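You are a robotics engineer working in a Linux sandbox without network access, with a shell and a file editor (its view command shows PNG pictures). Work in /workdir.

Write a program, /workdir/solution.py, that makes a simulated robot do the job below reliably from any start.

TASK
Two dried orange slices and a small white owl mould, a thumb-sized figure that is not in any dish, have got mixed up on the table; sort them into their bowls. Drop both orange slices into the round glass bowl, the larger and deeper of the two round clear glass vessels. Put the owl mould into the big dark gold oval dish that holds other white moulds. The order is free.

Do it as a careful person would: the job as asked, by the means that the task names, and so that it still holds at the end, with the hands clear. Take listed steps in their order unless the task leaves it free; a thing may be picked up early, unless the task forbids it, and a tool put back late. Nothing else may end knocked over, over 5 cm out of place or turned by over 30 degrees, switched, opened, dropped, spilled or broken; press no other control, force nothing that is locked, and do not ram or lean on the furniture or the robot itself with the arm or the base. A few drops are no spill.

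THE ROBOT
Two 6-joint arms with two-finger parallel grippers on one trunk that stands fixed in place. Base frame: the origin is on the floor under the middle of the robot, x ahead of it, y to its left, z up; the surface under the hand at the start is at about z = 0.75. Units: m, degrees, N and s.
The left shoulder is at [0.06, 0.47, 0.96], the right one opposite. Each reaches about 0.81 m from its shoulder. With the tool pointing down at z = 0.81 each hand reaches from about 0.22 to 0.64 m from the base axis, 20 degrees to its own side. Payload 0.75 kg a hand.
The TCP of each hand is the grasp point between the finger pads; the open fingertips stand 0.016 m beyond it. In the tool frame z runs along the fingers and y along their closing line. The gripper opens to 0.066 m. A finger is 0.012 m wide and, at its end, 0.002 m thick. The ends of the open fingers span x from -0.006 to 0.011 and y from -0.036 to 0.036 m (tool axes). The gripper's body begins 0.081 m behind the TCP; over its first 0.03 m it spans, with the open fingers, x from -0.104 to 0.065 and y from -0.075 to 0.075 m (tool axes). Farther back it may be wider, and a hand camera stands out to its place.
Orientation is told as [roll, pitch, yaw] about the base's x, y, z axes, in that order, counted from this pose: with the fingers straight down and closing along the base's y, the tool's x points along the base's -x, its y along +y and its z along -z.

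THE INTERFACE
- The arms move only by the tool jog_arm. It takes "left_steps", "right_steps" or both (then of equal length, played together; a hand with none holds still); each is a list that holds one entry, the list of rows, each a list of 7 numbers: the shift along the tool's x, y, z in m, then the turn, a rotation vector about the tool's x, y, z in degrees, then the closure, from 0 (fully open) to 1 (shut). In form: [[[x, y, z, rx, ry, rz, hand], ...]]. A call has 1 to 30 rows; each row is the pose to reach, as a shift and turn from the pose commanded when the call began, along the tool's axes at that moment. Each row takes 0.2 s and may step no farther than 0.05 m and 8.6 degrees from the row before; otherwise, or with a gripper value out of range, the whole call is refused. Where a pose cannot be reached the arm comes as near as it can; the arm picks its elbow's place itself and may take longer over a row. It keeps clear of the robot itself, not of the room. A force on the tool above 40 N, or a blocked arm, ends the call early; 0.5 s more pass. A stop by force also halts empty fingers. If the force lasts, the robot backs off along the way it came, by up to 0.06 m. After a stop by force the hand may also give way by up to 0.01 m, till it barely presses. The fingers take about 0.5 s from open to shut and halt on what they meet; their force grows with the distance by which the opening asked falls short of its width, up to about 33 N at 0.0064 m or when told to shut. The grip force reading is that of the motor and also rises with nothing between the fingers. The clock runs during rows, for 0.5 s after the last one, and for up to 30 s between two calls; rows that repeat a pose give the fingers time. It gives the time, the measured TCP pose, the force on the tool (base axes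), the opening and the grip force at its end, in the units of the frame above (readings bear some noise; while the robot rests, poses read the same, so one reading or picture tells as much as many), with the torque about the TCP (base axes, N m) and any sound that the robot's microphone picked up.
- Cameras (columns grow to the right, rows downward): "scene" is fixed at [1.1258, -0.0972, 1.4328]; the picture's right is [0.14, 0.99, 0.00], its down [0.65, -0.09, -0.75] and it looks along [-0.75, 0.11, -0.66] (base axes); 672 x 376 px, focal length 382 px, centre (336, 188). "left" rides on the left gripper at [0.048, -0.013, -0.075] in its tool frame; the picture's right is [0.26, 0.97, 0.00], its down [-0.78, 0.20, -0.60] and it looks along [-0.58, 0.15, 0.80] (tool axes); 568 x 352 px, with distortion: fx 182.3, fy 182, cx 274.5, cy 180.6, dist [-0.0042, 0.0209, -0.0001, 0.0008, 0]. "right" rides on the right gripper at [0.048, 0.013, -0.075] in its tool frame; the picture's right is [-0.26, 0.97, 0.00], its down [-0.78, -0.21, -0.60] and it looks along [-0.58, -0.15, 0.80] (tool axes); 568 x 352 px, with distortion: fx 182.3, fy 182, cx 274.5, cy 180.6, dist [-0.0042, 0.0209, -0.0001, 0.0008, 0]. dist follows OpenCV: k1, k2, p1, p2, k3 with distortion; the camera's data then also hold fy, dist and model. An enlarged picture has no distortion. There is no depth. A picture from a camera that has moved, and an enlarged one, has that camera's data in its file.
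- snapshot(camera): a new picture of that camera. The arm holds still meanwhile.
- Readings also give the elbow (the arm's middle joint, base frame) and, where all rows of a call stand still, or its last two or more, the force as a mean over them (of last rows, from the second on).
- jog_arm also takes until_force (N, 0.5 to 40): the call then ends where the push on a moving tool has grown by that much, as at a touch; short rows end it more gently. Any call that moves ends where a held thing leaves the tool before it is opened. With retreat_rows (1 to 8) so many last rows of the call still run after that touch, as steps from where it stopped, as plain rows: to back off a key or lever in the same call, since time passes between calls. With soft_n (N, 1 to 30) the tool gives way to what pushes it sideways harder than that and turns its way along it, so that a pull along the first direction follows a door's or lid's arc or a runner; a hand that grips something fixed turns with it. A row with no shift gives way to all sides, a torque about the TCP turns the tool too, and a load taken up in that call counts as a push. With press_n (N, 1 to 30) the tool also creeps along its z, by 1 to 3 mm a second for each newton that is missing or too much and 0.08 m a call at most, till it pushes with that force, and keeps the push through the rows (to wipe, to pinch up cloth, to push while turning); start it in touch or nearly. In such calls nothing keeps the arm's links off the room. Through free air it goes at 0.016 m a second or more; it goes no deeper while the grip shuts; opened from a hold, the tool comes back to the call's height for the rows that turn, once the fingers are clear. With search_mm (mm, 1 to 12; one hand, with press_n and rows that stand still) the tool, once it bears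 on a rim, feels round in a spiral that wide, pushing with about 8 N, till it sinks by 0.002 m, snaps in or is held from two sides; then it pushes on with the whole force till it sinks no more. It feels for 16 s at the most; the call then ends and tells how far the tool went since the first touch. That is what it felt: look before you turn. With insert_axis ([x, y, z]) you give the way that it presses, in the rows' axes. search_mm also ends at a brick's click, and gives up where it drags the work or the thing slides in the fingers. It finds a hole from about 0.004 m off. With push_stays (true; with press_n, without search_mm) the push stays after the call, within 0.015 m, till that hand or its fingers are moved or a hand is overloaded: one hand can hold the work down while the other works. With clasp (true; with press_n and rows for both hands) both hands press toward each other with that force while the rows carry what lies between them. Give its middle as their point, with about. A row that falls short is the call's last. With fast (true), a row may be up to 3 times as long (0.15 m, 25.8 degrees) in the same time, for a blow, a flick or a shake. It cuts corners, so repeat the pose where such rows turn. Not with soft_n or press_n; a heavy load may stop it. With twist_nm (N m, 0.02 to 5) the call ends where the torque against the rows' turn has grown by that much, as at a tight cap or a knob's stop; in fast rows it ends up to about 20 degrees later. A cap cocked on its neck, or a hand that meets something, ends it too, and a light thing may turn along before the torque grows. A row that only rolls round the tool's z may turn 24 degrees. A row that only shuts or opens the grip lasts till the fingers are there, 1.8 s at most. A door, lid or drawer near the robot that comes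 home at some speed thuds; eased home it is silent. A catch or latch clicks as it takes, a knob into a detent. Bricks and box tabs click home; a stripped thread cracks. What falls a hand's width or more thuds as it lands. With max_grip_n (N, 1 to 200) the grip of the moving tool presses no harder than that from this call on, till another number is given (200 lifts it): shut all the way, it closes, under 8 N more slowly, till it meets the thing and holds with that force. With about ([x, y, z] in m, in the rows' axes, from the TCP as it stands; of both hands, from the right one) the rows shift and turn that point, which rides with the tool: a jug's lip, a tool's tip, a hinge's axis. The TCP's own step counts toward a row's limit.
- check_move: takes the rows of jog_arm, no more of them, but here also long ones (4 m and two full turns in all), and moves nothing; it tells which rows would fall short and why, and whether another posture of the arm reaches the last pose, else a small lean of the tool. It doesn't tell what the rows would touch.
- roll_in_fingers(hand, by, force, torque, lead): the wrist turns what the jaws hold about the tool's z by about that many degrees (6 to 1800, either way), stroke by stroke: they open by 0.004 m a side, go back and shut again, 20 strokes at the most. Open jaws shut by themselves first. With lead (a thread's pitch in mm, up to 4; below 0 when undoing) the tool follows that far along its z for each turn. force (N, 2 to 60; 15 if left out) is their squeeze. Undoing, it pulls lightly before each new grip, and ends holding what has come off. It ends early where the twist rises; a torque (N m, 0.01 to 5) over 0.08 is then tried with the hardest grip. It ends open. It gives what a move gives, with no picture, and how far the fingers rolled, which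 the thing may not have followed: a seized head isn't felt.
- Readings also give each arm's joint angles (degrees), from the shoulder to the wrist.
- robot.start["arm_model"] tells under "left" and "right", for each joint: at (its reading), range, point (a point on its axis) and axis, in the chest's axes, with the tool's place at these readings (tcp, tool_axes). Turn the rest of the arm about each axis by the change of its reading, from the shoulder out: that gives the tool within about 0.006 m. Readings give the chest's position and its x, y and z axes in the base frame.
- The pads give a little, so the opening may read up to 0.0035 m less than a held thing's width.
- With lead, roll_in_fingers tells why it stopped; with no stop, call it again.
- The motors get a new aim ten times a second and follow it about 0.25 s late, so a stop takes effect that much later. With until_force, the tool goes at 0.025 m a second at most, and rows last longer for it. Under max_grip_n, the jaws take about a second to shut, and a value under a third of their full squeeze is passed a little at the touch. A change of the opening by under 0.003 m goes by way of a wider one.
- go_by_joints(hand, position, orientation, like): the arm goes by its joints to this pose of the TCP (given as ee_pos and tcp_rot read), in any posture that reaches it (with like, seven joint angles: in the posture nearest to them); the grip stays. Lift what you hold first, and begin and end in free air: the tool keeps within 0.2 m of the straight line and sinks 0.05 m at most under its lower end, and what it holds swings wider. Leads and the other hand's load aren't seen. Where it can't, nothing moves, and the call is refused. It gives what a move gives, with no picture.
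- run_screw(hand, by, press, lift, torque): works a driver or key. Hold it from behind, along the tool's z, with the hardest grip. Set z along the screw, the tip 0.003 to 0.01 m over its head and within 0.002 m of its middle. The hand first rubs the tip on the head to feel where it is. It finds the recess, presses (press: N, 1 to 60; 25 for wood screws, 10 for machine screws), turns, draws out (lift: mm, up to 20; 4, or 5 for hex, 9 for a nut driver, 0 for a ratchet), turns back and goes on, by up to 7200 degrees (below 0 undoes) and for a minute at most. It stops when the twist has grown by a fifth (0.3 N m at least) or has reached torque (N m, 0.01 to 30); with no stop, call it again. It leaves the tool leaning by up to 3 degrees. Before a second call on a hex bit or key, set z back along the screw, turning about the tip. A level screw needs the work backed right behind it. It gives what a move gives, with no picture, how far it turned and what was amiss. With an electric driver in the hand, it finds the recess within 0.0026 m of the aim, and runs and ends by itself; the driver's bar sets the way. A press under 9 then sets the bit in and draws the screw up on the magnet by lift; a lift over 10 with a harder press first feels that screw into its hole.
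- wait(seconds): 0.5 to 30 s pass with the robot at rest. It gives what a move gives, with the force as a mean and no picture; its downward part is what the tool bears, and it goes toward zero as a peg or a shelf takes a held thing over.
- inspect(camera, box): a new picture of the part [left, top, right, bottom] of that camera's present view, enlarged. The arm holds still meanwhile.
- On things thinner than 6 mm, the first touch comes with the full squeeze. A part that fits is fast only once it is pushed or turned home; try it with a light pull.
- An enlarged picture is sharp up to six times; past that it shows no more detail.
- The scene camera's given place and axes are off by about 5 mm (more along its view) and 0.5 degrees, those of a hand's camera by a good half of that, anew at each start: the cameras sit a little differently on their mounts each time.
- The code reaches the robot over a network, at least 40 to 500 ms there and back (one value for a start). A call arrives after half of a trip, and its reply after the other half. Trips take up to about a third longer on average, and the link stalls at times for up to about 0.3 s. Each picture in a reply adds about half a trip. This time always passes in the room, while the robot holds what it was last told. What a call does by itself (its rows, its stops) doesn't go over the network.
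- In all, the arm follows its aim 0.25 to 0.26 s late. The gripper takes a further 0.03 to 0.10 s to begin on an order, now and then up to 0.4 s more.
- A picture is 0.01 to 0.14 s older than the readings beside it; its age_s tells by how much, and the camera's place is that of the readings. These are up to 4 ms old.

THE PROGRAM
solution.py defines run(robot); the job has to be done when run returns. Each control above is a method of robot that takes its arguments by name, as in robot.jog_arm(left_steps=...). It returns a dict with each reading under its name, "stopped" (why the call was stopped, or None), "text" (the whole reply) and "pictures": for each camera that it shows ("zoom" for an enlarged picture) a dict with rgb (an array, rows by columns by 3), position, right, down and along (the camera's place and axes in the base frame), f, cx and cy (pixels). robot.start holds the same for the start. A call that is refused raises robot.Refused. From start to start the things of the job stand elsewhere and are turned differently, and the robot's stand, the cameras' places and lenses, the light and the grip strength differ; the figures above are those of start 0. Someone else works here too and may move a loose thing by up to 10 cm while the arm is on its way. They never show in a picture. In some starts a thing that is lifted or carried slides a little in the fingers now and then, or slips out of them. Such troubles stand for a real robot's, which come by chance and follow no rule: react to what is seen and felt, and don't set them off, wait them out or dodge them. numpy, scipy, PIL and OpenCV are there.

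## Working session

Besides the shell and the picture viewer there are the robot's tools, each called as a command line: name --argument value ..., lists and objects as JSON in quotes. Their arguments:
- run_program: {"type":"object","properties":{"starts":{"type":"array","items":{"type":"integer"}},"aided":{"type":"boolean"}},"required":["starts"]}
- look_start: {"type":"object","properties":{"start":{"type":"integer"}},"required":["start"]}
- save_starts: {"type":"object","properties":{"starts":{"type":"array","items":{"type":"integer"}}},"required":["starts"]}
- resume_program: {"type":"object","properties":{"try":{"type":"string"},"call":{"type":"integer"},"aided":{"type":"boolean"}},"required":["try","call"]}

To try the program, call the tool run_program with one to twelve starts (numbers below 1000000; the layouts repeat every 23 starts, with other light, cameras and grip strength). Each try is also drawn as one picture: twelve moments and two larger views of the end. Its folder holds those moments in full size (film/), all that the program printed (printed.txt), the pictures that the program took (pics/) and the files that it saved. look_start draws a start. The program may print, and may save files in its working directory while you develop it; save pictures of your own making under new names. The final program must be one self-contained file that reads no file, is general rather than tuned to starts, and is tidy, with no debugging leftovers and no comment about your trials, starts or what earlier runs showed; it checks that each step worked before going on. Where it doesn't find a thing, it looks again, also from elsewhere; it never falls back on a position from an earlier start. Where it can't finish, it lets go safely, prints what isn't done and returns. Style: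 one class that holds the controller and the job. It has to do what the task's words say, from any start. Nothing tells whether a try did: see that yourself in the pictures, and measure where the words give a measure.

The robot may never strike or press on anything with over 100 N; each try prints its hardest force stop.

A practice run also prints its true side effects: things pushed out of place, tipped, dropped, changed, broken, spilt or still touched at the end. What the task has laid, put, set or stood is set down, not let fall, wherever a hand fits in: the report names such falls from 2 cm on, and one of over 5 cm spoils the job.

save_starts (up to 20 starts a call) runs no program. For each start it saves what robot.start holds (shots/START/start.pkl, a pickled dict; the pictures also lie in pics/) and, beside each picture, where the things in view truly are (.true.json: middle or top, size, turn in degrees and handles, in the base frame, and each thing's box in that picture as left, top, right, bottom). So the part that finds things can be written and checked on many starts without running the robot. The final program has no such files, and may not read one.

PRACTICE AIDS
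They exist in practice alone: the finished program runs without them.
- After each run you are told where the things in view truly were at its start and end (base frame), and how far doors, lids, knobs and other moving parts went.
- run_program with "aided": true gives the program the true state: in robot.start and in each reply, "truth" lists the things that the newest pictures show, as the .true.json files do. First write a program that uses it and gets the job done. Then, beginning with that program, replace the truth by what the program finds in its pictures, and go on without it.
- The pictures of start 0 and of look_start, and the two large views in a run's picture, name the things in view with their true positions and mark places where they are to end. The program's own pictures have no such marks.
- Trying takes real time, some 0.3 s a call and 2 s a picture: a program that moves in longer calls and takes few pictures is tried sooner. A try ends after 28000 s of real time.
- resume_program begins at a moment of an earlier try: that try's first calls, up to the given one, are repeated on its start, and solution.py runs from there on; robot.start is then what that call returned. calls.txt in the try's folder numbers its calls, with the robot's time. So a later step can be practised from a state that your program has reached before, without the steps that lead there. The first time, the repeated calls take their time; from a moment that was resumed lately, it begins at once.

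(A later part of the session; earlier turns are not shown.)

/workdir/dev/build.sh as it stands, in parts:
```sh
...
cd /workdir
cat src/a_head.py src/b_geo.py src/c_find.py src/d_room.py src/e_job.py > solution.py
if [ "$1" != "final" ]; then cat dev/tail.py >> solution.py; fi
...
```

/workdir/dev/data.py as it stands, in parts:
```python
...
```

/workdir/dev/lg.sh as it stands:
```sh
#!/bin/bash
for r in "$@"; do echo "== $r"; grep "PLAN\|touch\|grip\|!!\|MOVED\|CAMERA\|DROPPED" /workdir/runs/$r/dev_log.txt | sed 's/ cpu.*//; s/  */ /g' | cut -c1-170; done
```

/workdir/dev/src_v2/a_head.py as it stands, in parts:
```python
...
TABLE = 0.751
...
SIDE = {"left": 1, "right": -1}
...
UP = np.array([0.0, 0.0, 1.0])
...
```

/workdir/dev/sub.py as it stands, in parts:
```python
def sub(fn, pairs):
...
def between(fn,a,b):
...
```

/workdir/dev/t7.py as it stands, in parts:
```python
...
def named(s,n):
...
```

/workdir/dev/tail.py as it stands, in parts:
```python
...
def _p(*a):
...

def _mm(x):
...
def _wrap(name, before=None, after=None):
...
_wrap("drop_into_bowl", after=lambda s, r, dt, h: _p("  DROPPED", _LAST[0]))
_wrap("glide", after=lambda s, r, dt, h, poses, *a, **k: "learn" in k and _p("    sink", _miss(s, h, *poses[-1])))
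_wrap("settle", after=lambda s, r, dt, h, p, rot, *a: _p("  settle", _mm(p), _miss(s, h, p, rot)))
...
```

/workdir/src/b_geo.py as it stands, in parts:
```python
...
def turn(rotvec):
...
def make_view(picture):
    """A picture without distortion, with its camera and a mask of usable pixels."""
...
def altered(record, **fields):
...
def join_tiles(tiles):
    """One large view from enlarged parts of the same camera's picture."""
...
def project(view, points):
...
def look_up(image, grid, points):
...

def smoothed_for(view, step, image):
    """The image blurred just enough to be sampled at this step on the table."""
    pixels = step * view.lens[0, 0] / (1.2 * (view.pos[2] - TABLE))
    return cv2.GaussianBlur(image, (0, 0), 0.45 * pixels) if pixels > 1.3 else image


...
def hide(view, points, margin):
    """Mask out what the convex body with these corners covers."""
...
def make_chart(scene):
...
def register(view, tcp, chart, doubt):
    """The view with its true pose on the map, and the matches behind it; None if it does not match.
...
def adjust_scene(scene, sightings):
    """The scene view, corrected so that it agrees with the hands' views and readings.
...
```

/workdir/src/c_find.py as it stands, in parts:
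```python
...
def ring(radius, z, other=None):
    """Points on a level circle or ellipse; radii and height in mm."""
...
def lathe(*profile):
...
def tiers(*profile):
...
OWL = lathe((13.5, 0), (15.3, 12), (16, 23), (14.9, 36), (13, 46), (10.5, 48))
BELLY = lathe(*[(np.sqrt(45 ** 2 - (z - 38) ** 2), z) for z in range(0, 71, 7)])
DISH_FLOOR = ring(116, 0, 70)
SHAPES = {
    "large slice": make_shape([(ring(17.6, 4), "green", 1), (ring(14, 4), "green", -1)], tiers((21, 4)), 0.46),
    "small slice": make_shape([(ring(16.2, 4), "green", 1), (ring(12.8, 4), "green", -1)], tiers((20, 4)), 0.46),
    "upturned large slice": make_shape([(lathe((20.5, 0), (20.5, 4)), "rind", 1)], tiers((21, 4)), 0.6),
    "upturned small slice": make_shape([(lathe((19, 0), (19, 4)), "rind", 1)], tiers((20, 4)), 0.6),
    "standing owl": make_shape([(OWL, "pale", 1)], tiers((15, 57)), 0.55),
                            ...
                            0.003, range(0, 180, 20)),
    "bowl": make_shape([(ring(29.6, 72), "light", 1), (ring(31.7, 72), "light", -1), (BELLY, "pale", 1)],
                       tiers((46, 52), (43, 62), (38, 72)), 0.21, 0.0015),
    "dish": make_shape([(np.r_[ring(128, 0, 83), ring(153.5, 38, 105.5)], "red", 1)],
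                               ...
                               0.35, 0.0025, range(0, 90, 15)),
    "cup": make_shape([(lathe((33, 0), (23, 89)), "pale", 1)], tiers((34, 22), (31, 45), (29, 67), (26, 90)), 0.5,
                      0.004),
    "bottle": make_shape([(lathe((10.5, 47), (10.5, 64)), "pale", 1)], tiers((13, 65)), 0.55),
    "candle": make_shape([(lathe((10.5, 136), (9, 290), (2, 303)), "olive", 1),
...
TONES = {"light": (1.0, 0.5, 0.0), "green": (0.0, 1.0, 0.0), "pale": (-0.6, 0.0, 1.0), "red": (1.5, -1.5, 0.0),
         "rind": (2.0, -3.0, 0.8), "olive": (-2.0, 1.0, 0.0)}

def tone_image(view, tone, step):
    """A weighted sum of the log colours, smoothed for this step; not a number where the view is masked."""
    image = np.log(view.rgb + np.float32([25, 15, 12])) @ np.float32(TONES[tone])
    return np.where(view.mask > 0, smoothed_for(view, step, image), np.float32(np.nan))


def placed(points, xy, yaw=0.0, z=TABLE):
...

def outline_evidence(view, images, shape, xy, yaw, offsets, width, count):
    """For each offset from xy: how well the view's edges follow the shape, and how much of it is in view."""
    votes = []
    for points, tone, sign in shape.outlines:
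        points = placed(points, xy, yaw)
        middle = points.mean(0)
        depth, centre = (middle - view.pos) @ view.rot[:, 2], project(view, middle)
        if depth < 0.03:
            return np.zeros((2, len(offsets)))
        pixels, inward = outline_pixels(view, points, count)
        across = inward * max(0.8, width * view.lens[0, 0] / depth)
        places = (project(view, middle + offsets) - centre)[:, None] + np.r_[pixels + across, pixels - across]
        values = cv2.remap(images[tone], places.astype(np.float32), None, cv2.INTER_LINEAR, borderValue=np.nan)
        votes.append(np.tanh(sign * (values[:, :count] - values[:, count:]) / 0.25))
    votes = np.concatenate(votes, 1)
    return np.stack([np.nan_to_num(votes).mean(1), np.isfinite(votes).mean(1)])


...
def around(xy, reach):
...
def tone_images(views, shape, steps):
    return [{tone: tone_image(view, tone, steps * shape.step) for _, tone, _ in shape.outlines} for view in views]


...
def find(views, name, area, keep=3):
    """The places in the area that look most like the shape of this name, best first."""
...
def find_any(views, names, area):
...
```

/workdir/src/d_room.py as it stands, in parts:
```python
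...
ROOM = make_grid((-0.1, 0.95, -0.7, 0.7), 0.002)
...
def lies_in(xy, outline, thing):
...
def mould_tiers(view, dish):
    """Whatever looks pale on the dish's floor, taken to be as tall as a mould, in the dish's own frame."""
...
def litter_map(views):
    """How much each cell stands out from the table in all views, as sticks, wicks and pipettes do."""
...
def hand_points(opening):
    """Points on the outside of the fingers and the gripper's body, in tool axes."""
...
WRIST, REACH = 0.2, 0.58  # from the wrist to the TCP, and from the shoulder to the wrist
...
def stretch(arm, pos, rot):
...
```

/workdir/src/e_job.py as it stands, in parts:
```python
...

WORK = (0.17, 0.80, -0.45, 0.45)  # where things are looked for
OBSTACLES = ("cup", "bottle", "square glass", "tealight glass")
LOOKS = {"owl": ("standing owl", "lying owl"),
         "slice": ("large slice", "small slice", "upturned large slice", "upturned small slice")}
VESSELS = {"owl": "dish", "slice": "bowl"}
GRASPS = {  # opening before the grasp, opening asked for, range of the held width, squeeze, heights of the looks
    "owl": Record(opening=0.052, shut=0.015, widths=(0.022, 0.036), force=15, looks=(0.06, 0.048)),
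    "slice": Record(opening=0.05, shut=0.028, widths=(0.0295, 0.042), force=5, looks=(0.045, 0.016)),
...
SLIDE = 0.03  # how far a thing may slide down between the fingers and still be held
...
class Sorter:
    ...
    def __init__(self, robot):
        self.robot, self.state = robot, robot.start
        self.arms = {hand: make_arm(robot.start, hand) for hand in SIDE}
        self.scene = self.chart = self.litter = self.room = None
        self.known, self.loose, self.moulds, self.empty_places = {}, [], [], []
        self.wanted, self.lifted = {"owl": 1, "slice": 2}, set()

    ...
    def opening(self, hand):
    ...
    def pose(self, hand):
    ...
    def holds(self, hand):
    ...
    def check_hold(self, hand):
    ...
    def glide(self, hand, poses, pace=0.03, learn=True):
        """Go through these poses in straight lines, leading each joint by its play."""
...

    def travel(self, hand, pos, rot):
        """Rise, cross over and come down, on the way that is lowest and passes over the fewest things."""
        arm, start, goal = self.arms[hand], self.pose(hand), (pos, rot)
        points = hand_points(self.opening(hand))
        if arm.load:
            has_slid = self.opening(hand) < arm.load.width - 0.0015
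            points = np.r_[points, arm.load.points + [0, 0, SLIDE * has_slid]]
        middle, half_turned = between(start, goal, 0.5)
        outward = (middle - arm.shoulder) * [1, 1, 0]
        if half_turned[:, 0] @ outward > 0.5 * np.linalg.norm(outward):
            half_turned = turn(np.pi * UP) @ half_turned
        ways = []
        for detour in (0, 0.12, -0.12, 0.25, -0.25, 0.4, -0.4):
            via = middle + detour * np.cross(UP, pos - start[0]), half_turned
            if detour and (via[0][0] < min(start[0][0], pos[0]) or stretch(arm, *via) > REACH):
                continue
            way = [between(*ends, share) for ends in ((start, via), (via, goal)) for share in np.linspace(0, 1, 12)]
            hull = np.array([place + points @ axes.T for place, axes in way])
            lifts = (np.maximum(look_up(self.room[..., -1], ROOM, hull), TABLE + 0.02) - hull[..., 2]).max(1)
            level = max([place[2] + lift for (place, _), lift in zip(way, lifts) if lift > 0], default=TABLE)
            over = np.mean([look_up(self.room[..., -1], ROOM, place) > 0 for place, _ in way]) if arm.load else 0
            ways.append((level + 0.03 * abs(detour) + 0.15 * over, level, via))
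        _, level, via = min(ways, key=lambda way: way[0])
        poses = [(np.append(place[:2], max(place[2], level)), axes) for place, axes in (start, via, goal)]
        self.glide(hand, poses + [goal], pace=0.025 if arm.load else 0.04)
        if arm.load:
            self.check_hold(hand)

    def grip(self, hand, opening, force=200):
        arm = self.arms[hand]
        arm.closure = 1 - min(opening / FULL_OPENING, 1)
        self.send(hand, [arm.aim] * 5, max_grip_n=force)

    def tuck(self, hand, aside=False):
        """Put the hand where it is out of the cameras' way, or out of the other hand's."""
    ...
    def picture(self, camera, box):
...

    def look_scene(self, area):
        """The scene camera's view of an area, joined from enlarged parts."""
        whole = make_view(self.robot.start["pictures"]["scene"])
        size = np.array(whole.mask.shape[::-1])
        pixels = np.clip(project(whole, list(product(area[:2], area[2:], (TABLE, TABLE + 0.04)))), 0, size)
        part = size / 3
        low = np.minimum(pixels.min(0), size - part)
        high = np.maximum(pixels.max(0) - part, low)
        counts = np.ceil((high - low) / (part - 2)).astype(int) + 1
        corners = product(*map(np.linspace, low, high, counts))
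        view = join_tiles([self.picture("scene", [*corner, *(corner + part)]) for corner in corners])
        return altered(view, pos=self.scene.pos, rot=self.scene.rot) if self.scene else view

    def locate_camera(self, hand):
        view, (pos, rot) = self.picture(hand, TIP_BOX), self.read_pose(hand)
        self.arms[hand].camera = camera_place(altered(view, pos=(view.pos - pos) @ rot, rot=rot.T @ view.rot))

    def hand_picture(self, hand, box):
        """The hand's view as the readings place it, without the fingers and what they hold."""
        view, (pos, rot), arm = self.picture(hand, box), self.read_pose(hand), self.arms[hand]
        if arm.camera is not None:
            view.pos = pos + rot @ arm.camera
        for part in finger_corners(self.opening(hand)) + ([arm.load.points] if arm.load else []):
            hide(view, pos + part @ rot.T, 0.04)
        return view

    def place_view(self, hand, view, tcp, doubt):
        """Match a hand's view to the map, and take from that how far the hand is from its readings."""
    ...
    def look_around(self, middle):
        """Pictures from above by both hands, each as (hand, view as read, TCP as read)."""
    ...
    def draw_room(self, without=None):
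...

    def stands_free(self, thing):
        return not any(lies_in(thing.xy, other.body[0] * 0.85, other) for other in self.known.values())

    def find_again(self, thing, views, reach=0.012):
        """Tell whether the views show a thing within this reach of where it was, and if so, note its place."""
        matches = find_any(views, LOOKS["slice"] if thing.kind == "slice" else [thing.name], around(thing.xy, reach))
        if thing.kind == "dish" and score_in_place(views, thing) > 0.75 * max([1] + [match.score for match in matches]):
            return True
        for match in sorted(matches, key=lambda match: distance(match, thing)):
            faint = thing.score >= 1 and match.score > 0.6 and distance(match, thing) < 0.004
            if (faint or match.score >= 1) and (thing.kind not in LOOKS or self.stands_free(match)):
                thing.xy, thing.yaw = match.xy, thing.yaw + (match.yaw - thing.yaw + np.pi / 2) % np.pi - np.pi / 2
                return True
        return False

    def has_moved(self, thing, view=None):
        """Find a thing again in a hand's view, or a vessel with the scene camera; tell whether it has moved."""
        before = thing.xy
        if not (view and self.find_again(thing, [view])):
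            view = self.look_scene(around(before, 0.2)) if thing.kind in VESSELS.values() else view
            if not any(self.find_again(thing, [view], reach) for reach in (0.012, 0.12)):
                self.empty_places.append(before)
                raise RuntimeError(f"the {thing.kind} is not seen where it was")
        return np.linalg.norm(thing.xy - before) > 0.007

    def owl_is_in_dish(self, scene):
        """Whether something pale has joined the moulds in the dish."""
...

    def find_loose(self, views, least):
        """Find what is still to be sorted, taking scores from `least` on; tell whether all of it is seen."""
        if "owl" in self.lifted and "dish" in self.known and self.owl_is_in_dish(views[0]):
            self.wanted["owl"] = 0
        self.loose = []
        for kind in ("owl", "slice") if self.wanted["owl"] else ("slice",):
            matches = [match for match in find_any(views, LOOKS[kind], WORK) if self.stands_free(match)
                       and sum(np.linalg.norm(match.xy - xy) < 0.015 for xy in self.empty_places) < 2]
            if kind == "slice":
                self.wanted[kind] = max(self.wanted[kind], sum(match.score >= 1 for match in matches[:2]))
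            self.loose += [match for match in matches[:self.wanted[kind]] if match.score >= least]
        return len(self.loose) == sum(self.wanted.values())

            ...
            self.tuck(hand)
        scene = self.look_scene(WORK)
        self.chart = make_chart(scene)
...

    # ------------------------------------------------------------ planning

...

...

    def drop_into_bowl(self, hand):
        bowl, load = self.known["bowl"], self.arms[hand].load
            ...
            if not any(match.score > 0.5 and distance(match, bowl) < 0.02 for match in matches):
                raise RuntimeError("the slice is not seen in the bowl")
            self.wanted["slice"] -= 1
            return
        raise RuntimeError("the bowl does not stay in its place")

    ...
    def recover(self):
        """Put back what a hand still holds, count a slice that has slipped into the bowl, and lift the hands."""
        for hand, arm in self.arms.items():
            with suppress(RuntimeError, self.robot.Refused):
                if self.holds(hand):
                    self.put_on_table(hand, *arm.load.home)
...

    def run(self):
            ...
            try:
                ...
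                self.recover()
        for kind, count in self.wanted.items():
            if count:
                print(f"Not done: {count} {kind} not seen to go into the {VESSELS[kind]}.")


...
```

View /workdir/dev/a.png

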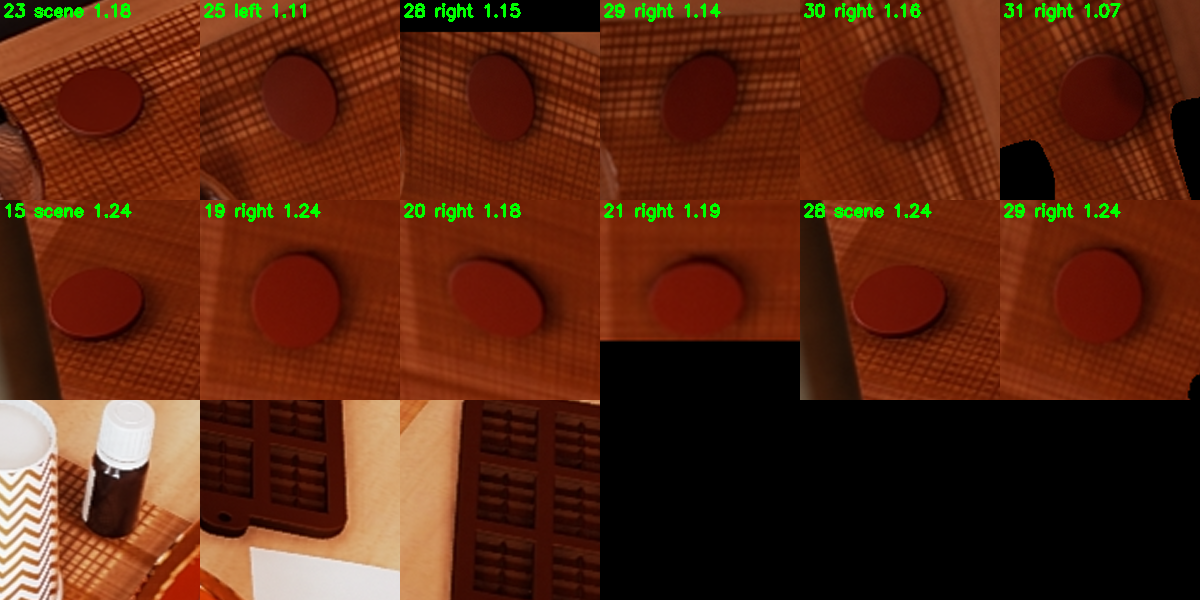

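```bash
cd /workdir && cp -r src dev/src_v3 && cat dev/sub.py && python3 - <<'E'
exec(open('/workdir/dev/sub.py').read())
sub('src/c_find.py',[
('''    image = np.log(view.rgb + np.float32([25, 15, 12])) @ np.float32(TONES[tone])
    return np.where(view.mask > 0, smoothed_for(view, step, image), np.float32(np.nan))
''','''    image = log_colours(view) @ np.float32(TONES[tone])
    return np.where(view.mask > 0, smoothed_for(view, step, image), np.float32(np.nan))


def line_image(view, step):
    """Which way the lines and edges face, as a vector of twice that angle; it is short where they are unclear."""
    down, right = np.gradient(cv2.GaussianBlur(log_colours(view) @ np.float32(TONES["light"]), (0, 0), 0.7))
    tensor = np.dstack([right ** 2 - down ** 2, 2 * right * down, right ** 2 + down ** 2])
    tensor = cv2.GaussianBlur(tensor, (0, 0), max(0.8, 0.45 * pixels_in(view, step)))
    facing = tensor[..., :2] / (tensor[..., 2:] + np.median(tensor[..., 2]) + np.float32(1e-6))
    return np.where(view.mask[..., None] > 0, facing, np.float32(np.nan))
'''),
('''def tone_image(view, tone, step):''','''def log_colours(view):
    return np.log(view.rgb + np.float32([25, 15, 12]))


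def tone_image(view, tone, step):'''),
('''        across = inward * max(0.8, width * view.lens[0, 0] / depth)
        places = (project(view, middle + offsets) - centre)[:, None] + np.r_[pixels + across, pixels - across]
        values = cv2.remap(images[tone], places.astype(np.float32), None, cv2.INTER_LINEAR, borderValue=np.nan)
        votes.append(np.tanh(sign * (values[:, :count] - values[:, count:]) / 0.25))
''','''        places, image = (project(view, middle + offsets) - centre)[:, None] + pixels, images[tone]
        if tone == "lines":
            facing, (right, down) = sample(image, places), inward.T
            votes.append(facing[..., 0] * (right ** 2 - down ** 2) + facing[..., 1] * 2 * right * down)
        else:
            across = inward * max(0.8, width * view.lens[0, 0] / depth)
            votes.append(np.tanh(sign * (sample(image, places + across) - sample(image, places - across)) / 0.25))
'''),
('''def outline_evidence(''','''def sample(image, places):
    return cv2.remap(image, places.astype(np.float32), None, cv2.INTER_LINEAR, borderValue=(np.nan, np.nan))


def outline_evidence('''),
('''    return [{tone: tone_image(view, tone, steps * shape.step) for _, tone, _ in shape.outlines} for view in views]
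''','''    step, tones = steps * shape.step, {tone for _, tone, _ in shape.outlines}
    return [{tone: line_image(view, step) if tone == "lines" else tone_image(view, tone, step) for tone in tones}
            for view in views]
'''),
('''BELLY = lathe(*[(np.sqrt(45 ** 2''','''BELLY = lathe(*[(np.sqrt(44 ** 2'''),
('''(ring(31.7, 72), "light", -1), (BELLY, "pale", 1)],
                       tiers((46, 52), (43, 62), (38, 72)), 0.21, 0.0015),''','''(ring(31.7, 72), "light", -1), (ring(30.6, 72), "lines", 1),
                        (BELLY, "lines", 1)], tiers((46, 52), (43, 62), (38, 72)), 0.3),'''),
])
sub('src/b_geo.py',[
('''def smoothed_for(view, step, image):
    """The image blurred just enough to be sampled at this step on the table."""
    pixels = step * view.lens[0, 0] / (1.2 * (view.pos[2] - TABLE))
''','''def pixels_in(view, step):
    return step * view.lens[0, 0] / (1.2 * (view.pos[2] - TABLE))


def smoothed_for(view, step, image):
    """The image blurred just enough to be sampled at this step on the table."""
    pixels = pixels_in(view, step)
''')])
E
cat > dev/ev2.py <<'E'
# all shapes on all layouts: lowest true scores, highest false ones
exec(open('/workdir/dev/data.py').read())
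cv2.setNumThreads(1)
WORK=(0.17,0.80,-0.45,0.45)
N={**{k:'dried orange slice' for k in SHAPES if 'slice' in k},'standing owl':'owl mould','lying owl':'owl mould','bowl':'round glass bowl','dish':'oval dish','tealight glass':'tealight glass','square glass':'square glass','cup':'paper cup','bottle':'fragrance bottle','candle':'taper candle'}
D=pickle.load(open('/workdir/dev/bowlset.pkl','rb'))
def layout(s,mask=True):
    V=[altered(d['v'],mask=d['v'].mask.copy()) for d in D if d['s']==s and d['kind'] in('scene','far')]
    if mask:
        c=find(V[:1],'candle',around(np.array(TC(s)),0.02))[0]
        for v in V: hide(v,placed(lathe((11,60),(11,300)),c.xy),0.004)
    return V
def TC(s):
    x=named(s,'oval dish')[0]['centre'][0]; return (x-0.004,-0.103)
def run(k,mode,mask=True,starts=range(23),label=''):
    tr=[];fa=[];err=[];t0=time.time()
    for s in starts:
        V=layout(s,mask); V=V if mode=='all' else V[:1]
        T=np.array([t['centre'][:2] for t in named(s,N[k])]+[[9,9]])
        if k=='tealight glass': T=np.array([[TC(s)[0]-0.16,-0.34],[9,9]])
        F=find(V,k,WORK,5)
        d=[np.linalg.norm(f.xy-T,axis=1).min() for f in F]
        if 'upturned' in k or 'lying' in k: pass
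        else:
            t=[(f.score,e) for f,e in zip(F,d) if e<0.02]; tr.append((t[0][0] if t else 0,s)); err+= [(t[0][1]*1000,s)] if t else []
        fa+=[(f.score,s,f.xy) for f,e in zip(F,d) if e>0.03][:1]
    print(k,label,mode,'mask'*mask,f'{time.time()-t0:.0f}s true',' '.join(f'{a:.2f}({s})' for a,s in sorted(tr)[:4]),f'med {np.median([a for a,_ in tr] or [0]):.2f}','| err',' '.join(f'{a:.0f}({s})' for a,s in sorted(err)[::-1][:3]),
          '| false',' '.join(f'{a:.2f}({s}:{xy[0]:.2f},{xy[1]:.2f})' for a,s,xy in sorted(fa,key=lambda f:-f[0])[:3]),flush=True)
def with_lines(k,pts=None):
    sh=SHAPES[k]; SHAPES[k]=altered(sh,outlines=sh.outlines+[(sh.outlines[0][0] if pts is None else pts,'lines',1)])
if __name__=='__main__': exec(sys.argv[1])
E
(timeout 570 python3 dev/ev2.py "
run('bowl','scene');run('bowl','all')
run('upturned large slice','scene');run('upturned small slice','all')
with_lines('upturned large slice');with_lines('upturned small slice');run('upturned large slice','scene',label='L');run('upturned small slice','all',label='L')" > /tmp/o1 2>&1 &  timeout 570 python3 dev/ev2.py "
run('dish','scene',False);run('dish','scene');with_lines('dish');run('dish','scene',label='L')
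run('bottle','all');with_lines('bottle');run('bottle','all',label='L');run('cup','all');run('square glass','all');run('tealight glass','all')" > /tmp/o2 2>&1; wait); cat /tmp/o1 /tmp/o2
```

```text
def sub(fn, pairs):
    s=open(fn).read()
    for a,b in pairs:
        assert s.count(a)==1,(fn,a[:60],s.count(a))
        s=s.replace(a,b)
    open(fn,'w').write(s)
def between(fn,a,b):
    s=open(fn).read(); return s[s.index(a):s.index(b)]
bowl  scene mask 40s true 1.23(18) 1.27(14) 1.28(15) 1.30(11) med 1.47 | err 7(12) 7(8) 5(10) | false 0.95(16:0.53,-0.36) 0.87(15:0.54,-0.29) 0.85(3:0.68,0.12)
bowl  all mask 137s true 1.13(22) 1.50(17) 1.52(9) 1.53(1) med 1.67 | err 5(8) 5(14) 5(20) | false 0.76(3:0.68,0.12) 0.75(14:0.67,0.09) 0.74(2:0.61,0.00)
upturned large slice  scene mask 13s true  med 0.00 | err  | false 1.02(16:0.51,0.16) 0.94(4:0.41,0.15) 0.88(0:0.59,0.23)
upturned small slice  all mask 46s true  med 0.00 | err  | false 0.80(16:0.70,0.39) 0.79(20:0.65,0.29) 0.73(4:0.51,0.46)
upturned large slice L scene mask 26s true  med 0.00 | err  | false 0.82(2:0.39,0.04) 0.79(17:0.48,-0.36) 0.74(9:0.66,-0.19)
upturned small slice L all mask 85s true  med 0.00 | err  | false 0.75(16:0.70,0.39) 0.71(1:0.41,0.43) 0.68(20:0.59,0.37)
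dish  scene  24s true 1.32(4) 1.41(1) 1.49(15) 1.52(16) med 1.65 | err 10(4) 6(16) 5(18) | false 0.95(21:0.68,0.09) 0.94(11:0.64,0.17) 0.93(6:0.68,0.14)
dish  scene mask 29s true 1.41(1) 1.46(4) 1.49(15) 1.56(16) med 1.65 | err 8(4) 6(16) 5(18) | false 0.94(11:0.64,0.17) 0.93(6:0.68,0.14) 0.91(19:0.55,0.12)
dish L scene mask 61s true 1.39(1) 1.41(15) 1.44(17) 1.45(4) med 1.53 | err 8(4) 6(16) 6(5) | false 0.99(11:0.64,0.17) 0.88(20:0.61,0.10) 0.87(17:0.68,0.18)
bottle  all mask 40s true 1.07(16) 1.14(2) 1.15(17) 1.16(20) med 1.20 | err 7(4) 6(14) 6(20) | false 1.04(10:0.66,0.26) 1.01(18:0.75,0.16) 0.98(9:0.68,0.34)
bottle L all mask 71s true 1.06(16) 1.10(2) 1.12(7) 1.13(17) med 1.20 | err 7(4) 6(5) 6(17) | false 0.98(10:0.66,0.26) 0.91(15:0.74,0.16) 0.90(3:0.69,0.16)
cup  all mask 17s true 1.14(9) 1.25(8) 1.30(1) 1.30(2) med 1.45 | err 6(5) 6(4) 5(18) | false 1.34(4:0.78,0.25) 0.94(5:0.61,-0.07) 0.93(22:0.66,0.06)
square glass  all mask 235s true 1.40(10) 1.46(13) 1.49(5) 1.51(22) med 1.79 | err 5(13) 4(8) 4(18) | false 1.43(3:0.80,0.30) 1.35(14:0.80,0.14) 1.22(5:0.77,0.09)
tealight glass  all mask 73s true 0.00(1) 0.00(2) 0.00(3) 0.00(5) med 2.23 | err 6(20) 5(13) 5(14) | false 2.53(3:0.51,-0.29) 2.50(5:0.45,-0.29) 2.42(6:0.50,-0.29)
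```

```bash
cd /workdir && cat > dev/up.py <<'E'
import sys; sys.argv=['x','']
exec(open('/workdir/dev/ev2.py').read())
def go(label):
  for r,xy,idx in [('017_start5',(0.253,-0.074),[23,25,28,29,30,31,32]),('017_start12',(0.492,-0.173),[15,19,20,21,28,29,30,31])]:
    V=pickle.load(open(f'/workdir/runs/{r}/views.pkl','rb')); out=[]
    for i in idx:
        F=find_any([V[i]['view']],['upturned small slice','upturned large slice'],around(xy,0.01)); out.append(f'{F[0].score:.2f}{F[0].name[9]}')
    F=find_any([V[i]['view'] for i in range(idx[0],idx[0]+7)],['upturned small slice','upturned large slice'],around(xy,0.01))
    print(label,r,*out,f'all {F[0].score:.2f}')
go('plain'); with_lines('upturned large slice');with_lines('upturned small slice'); go('lines')
E
(timeout 500 python3 dev/up.py > /tmp/o1 2>&1 &  timeout 500 python3 dev/ev2.py "
WORK=(0.17,0.68,-0.45,0.45)
b=SHAPES['bottle']
SHAPES['bottle']=altered(b,outlines=b.outlines+[(lathe((11.5,2),(11.5,38)),'light',-1)]);run('bottle','all',label='dark')
SHAPES['bottle']=altered(b,outlines=b.outlines+[(lathe((11.5,2),(11.5,38),(10.5,64)),'lines',1)]);run('bottle','all',label='lines')
SHAPES['bottle']=altered(b,outlines=b.outlines+[(lathe((11.5,2),(11.5,38)),'light',-1),(lathe((11.5,2),(11.5,38),(10.5,64)),'lines',1)]);run('bottle','all',label='both')
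run('cup','all')
" > /tmp/o2 2>&1; wait); cat /tmp/o1 /tmp/o2
```

```text
plain 017_start5 1.18s 1.11s 1.15s 1.14s 1.16s 1.07s 0.90s all 1.35
plain 017_start12 1.24s 1.24l 1.18s 1.19s 1.24s 1.24l 1.23l 1.22s all 1.44
lines 017_start5 0.84s 0.75s 0.80s 0.81s 0.77s 0.77s 0.74s all 0.95
lines 017_start12 1.16s 0.97l 0.94s 0.98s 1.15s 1.00l 1.10s 1.10s all 1.19
bottle dark all mask 41s true 0.55(9) 0.56(8) 0.57(17) 0.59(11) med 0.64 | err 9(16) 8(5) 8(4) | false 0.73(13:0.65,0.17) 0.68(12:0.67,-0.09) 0.59(5:0.68,-0.13)
bottle lines all mask 45s true 0.97(2) 1.02(16) 1.02(7) 1.06(8) med 1.10 | err 7(4) 6(5) 5(20) | false 0.84(10:0.66,0.26) 0.79(2:0.68,0.11) 0.79(22:0.32,0.08)
bottle both all mask 68s true 0.65(8) 0.67(2) 0.69(7) 0.72(16) med 0.74 | err 7(5) 7(4) 5(17) | false 0.59(5:0.68,-0.12) 0.58(13:0.64,0.17) 0.55(20:0.60,-0.01)
cup  all mask 16s true 1.14(9) 1.25(8) 1.30(1) 1.30(2) med 1.45 | err 6(5) 6(4) 5(17) | false 0.94(5:0.61,-0.07) 0.93(22:0.66,0.06) 0.91(2:0.61,0.01)
```

```bash
cd /workdir && python3 - <<'E'
exec(open('/workdir/dev/sub.py').read())
f='src/e_job.py'
sub(f,[
(between(f,'''    def look_scene(self, area):''','''    def locate_camera('''),
'''    def look_scene(self, area=WORK):
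        """The scene camera's view of an area, joined from enlarged parts, without the candle that stands in it."""
        whole = make_view(self.robot.start["pictures"]["scene"])
        size = np.array(whole.mask.shape[::-1])
        pixels = np.clip(project(whole, list(product(area[:2], area[2:], (TABLE, TABLE + 0.04)))), 0, size)
        part = size / 3
        low = np.minimum(pixels.min(0), size - part)
        high = np.maximum(pixels.max(0) - part, low)
        counts = np.ceil((high - low) / (part - 2)).astype(int) + 1
        corners = product(*map(np.linspace, low, high, counts))
        view = join_tiles([self.picture("scene", [*corner, *(corner + part)]) for corner in corners])
        if self.scene:
            view.pos, view.rot = self.scene.pos, self.scene.rot
        if area is WORK:
            self.known["candle"] = find([view], "candle", WORK)[0]
        hide(view, placed(lathe((11, 60), (11, 300)), self.known["candle"].xy), 0.004)
        if area is WORK:
            self.chart = make_chart(view)
        return view

'''),
(between(f,'''    def stands_free(self''','''    def find_again('''),
'''    def stands_free(self, thing):
        return not any(lies_in(thing.xy, other.body[0], other) for other in self.known.values()
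                       if other.name != thing.name)

'''),
('''            if (faint or match.score >= 1) and (thing.kind not in LOOKS or self.stands_free(match)):''',
 '''            if (faint or match.score >= 1) and self.stands_free(match):'''),
(between(f,'''    def find_loose(self''','''    # ------------------------------------------------------------ planning'''),
'''    def count_loose(self, kind):
        return sum(thing.kind == kind for thing in self.loose)

    def find_loose(self, views, least):
        """Find what is still to be sorted; tell whether that is just what was expected.

        What is expected counts from the score `least` on, a slice beyond that only if it is sure."""
        if "owl" in self.lifted and "dish" in self.known and self.owl_is_in_dish(views[0]):
            self.wanted["owl"] = 0
        self.loose = []
        for kind in ("owl", "slice") if self.wanted["owl"] else ("slice",):
            matches = [match for match in find_any(views, LOOKS[kind], WORK) if self.stands_free(match)
                       and sum(np.linalg.norm(match.xy - xy) < 0.015 for xy in self.empty_places) < 2]
            self.loose += [match for rank, match in enumerate(matches[:COUNTS[kind]])
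                           if match.score >= (least if rank < self.wanted[kind] else 1)]
        return all(self.count_loose(kind) == count for kind, count in self.wanted.items())

    def find_fixture(self, name, views, area):
        """Find a vessel or an obstacle: where it was, or else anywhere in the area."""
        if name in self.known and self.find_again(self.known[name], views):
            return
        self.known.pop(name, None)
        matches = [match for match in find(views, name, area) if match.score >= 1 and self.stands_free(match)]
        if matches:
            self.known[name] = matches[0]
            if name == "dish":
                self.moulds = mould_tiers(views[0], matches[0])

    def survey(self, scene):
        """Add the hands' views to the scene camera's, correct the map by them, and find all that stands there."""
        self.draw_room()
        slices = [thing.xy[0] for thing in find_any([scene], LOOKS["slice"][:2], WORK) if thing.score >= 1]
        pictures = self.look_around(np.clip(np.mean(slices), 0.27, 0.42) if slices else 0.35)
        if self.scene is None:
            sightings = [(hand, view, tcp, register(view, tcp, self.chart, 0.015)) for hand, view, tcp in pictures]
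            self.scene = adjust_scene(scene, [sighting for sighting in sightings if sighting[3]])
            scene = self.look_scene()
        views = [scene] + [self.place_view(*picture, 0.015) for picture in pictures]
        self.find_fixture("dish", [scene], WORK)
        self.find_fixture("bowl", views, WORK)
        for name in OBSTACLES:
            self.find_fixture(name, views, NEAR_WORK)
        self.litter = litter_map(views)
        return views

    def take_stock(self, thorough):
        """See how things stand: with the scene camera, and if that leaves a doubt, with the hands' too."""
        for hand in SIDE:
            self.tuck(hand)
        scene = self.look_scene()
        if thorough or not (all([self.find_again(self.known[name], [scene]) for name in self.known if name != "candle"])
                            and self.find_loose([scene], 1)):
            self.find_loose(self.survey(scene), 0.75)
        self.draw_room()

'''),
('''WORK = (0.17, 0.80, -0.45, 0.45)  # where things are looked for
''','''WORK = (0.17, 0.80, -0.45, 0.45)  # where things are looked for ...
NEAR_WORK = (0.17, 0.68, -0.45, 0.45)  # ... and where they can be in the hands' way
'''),
('''VESSELS = {"owl": "dish", "slice": "bowl"}
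''','''VESSELS = {"owl": "dish", "slice": "bowl"}
COUNTS = {"owl": 1, "slice": 2}
'''),
('''self.wanted, self.lifted = {"owl": 1, "slice": 2}, set()''','''self.wanted, self.lifted = dict(COUNTS), set()'''),
('''                raise RuntimeError("the slice is not seen in the bowl")
            self.wanted["slice"] -= 1
            return
''','''                raise RuntimeError("the slice is not seen in the bowl")
            return self.count_dropped_slice()
'''),
('''    def drop_into_bowl(self, hand):''','''    def count_dropped_slice(self):
        self.wanted["slice"] = max(0, self.wanted["slice"] - 1)

    def drop_into_bowl(self, hand):'''),
('''                    self.wanted["slice"] -= 1
''','''                    self.count_dropped_slice()
'''),
('''        for hand, arm in self.arms.items():
            with suppress(RuntimeError, self.robot.Refused):
                if self.holds(hand):''','''        self.state = self.robot.wait(seconds=1)
        for hand, arm in self.arms.items():
            with suppress(RuntimeError, self.robot.Refused):
                if self.holds(hand):'''),
('''        for kind, count in self.wanted.items():
            if count:
                print(f"Not done: {count} {kind} not seen to go into the {VESSELS[kind]}.")
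''','''        for kind, vessel in VESSELS.items():
            count = max(self.wanted[kind], self.count_loose(kind))
            if count:
                print(f"Not done: {count} {kind} not seen to go into the {vessel}.")
'''),
])
sub('src/c_find.py',[('tiers((13, 65)), 0.55),','tiers((13, 65)), 0.47),'),
 ('tiers((34, 22), (31, 45), (29, 67), (26, 90)), 0.5,\n                      0.004)','tiers((34, 22), (31, 45), (29, 67), (26, 90)), 0.47,\n                      0.004)')])
E
awk 'length>120{print FILENAME": "FNR}' src/*; cat dev/build.sh; grep -n "look_scene" dev/tail.py
```

```text
#!/bin/bash
cd /workdir
cat src/a_head.py src/b_geo.py src/c_find.py src/d_room.py src/e_job.py > solution.py
if [ "$1" != "final" ]; then cat dev/tail.py >> solution.py; fi
python3 -c "import ast;ast.parse(open('/workdir/solution.py').read())"
66:_wrap("look_scene", after=lambda s, r, dt, *a: _VIEWS.append(dict(call=_CALLS[0], hand="scene", view=r)))
```

```bash
cd /workdir && python3 - <<'E'
exec(open('/workdir/dev/sub.py').read())
f='src/e_job.py'
sub(f,[
('''    def look_scene(self, area=WORK):
        """The scene camera's view of an area, joined from enlarged parts, without the candle that stands in it."""
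''','''    def look_scene(self, area):
        """The scene camera's view of an area, joined from enlarged parts."""
'''),
(between(f,'''        if self.scene:
            view.pos''','''    def locate_camera('''),
'''        return altered(view, pos=self.scene.pos, rot=self.scene.rot) if self.scene else view

    def without_candle(self, view):
        hide(view, placed(lathe((11, 60), (11, 300)), self.known["candle"].xy), 0.004)
        return view

    def map_table(self):
        """Draw the map anew from the scene camera's view of the whole table; give that view."""
        scene = self.look_scene(WORK)
        self.known["candle"] = find([scene], "candle", WORK)[0]
        self.chart = make_chart(self.without_candle(scene))
        return scene

'''),
('''            scene = self.look_scene()
        views''','''            scene = self.map_table()
        views'''),
('''        scene = self.look_scene()
        if thorough''','''        scene = self.map_table()
        if thorough'''),
('''            view = self.look_scene(around(before, 0.2)) if thing.kind in VESSELS.values() else view
''','''            if thing.kind in VESSELS.values():
                view = self.without_candle(self.look_scene(around(before, 0.2)))
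'''),
(between(f,'''    def travel(self''','''    def grip(self'''),
'''    def choose_way(self, hand, start, goal):
        """The way that is lowest and takes a load over the fewest things: poses, and the least height at each."""
        arm, points = self.arms[hand], hand_points(self.opening(hand))
        if arm.load:
            has_slid = self.opening(hand) < arm.load.width - 0.0015
            points = np.r_[points, arm.load.points + [0, 0, SLIDE * has_slid]]
        middle, half_turned = between(start, goal, 0.5)
        outward = (middle - arm.shoulder) * [1, 1, 0]
        if half_turned[:, 0] @ outward > 0.5 * np.linalg.norm(outward):
            half_turned = turn(np.pi * UP) @ half_turned
        tops, ways = np.maximum(self.room[..., -1], TABLE + 0.02), []
        for detour in (0, 0.12, -0.12, 0.25, -0.25, 0.4, -0.4):
            via = middle + detour * np.cross(UP, goal[0] - start[0]), half_turned
            if detour and (via[0][0] < min(start[0][0], goal[0][0]) or stretch(arm, *via) > REACH):
                continue
            poses = [between(*ends, share) for ends in ((start, via), (via, goal)) for share in np.linspace(0, 1, 12)]
            places, hull = np.array([pos for pos, _ in poses]), np.array([pos + points @ rot.T for pos, rot in poses])
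            floors = places[:, 2] + (look_up(tops, ROOM, hull) - hull[..., 2]).max(1)
            level = max(floors[floors > places[:, 2]], default=TABLE)
            cost = level + 0.03 * abs(detour)
            if arm.load:
                cost += 0.15 * look_up(np.maximum(self.room[..., -1] > 0, self.litter), ROOM, places).mean()
            ways.append(Record(poses=poses, floors=floors, level=level, cost=cost))
        return min(ways, key=lambda way: way.cost)

    def travel(self, hand, pos, rot):
        """Rise, cross over and come down.  A load stays low while the way is clear, so that it cannot fall far."""
        arm, start = self.arms[hand], self.pose(hand)
        way, low = self.choose_way(hand, start, (pos, rot)), start[0][2] + 0.015
        climb = max(0, np.argmax(way.floors > low) - 2) if arm.load else 0
        middle, last = len(way.poses) // 2, len(way.poses) - 1
        marks = [(k, low) for k in sorted({0, min(middle, climb), climb}) if climb]
        marks += [(k, max(way.poses[k][0][2], way.level)) for k in sorted({climb, max(middle, climb), last})]
        poses = [(np.append(way.poses[k][0][:2], z), way.poses[k][1]) for k, z in marks]
        self.glide(hand, poses + [(pos, rot)], pace=0.025 if arm.load else 0.04)
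        if arm.load:
            self.check_hold(hand)

'''),
])
sub('dev/tail.py',[('''_wrap("glide", after=''','''_wrap("glide", before=lambda s, h, poses, *a, **k: s.arms[h].load and len(poses) > 2 and _p("  CARRY", *[_mm(p).round() for p, _ in poses]), after=''')])
E
sed -i 's/CAMERA\\|DROPPED/CARRY\\|DROPPED\\|unseen/' dev/lg.sh; cat dev/lg.sh; awk 'length>120{print FILENAME": "FNR}' src/*; dev/build.sh
```

```text
#!/bin/bash
for r in "$@"; do echo "== $r"; grep "PLAN\|touch\|grip\|!!\|MOVED\|CARRY\|DROPPED\|unseen" /workdir/runs/$r/dev_log.txt | sed 's/ cpu.*//; s/  */ /g' | cut -c1-170; done
```

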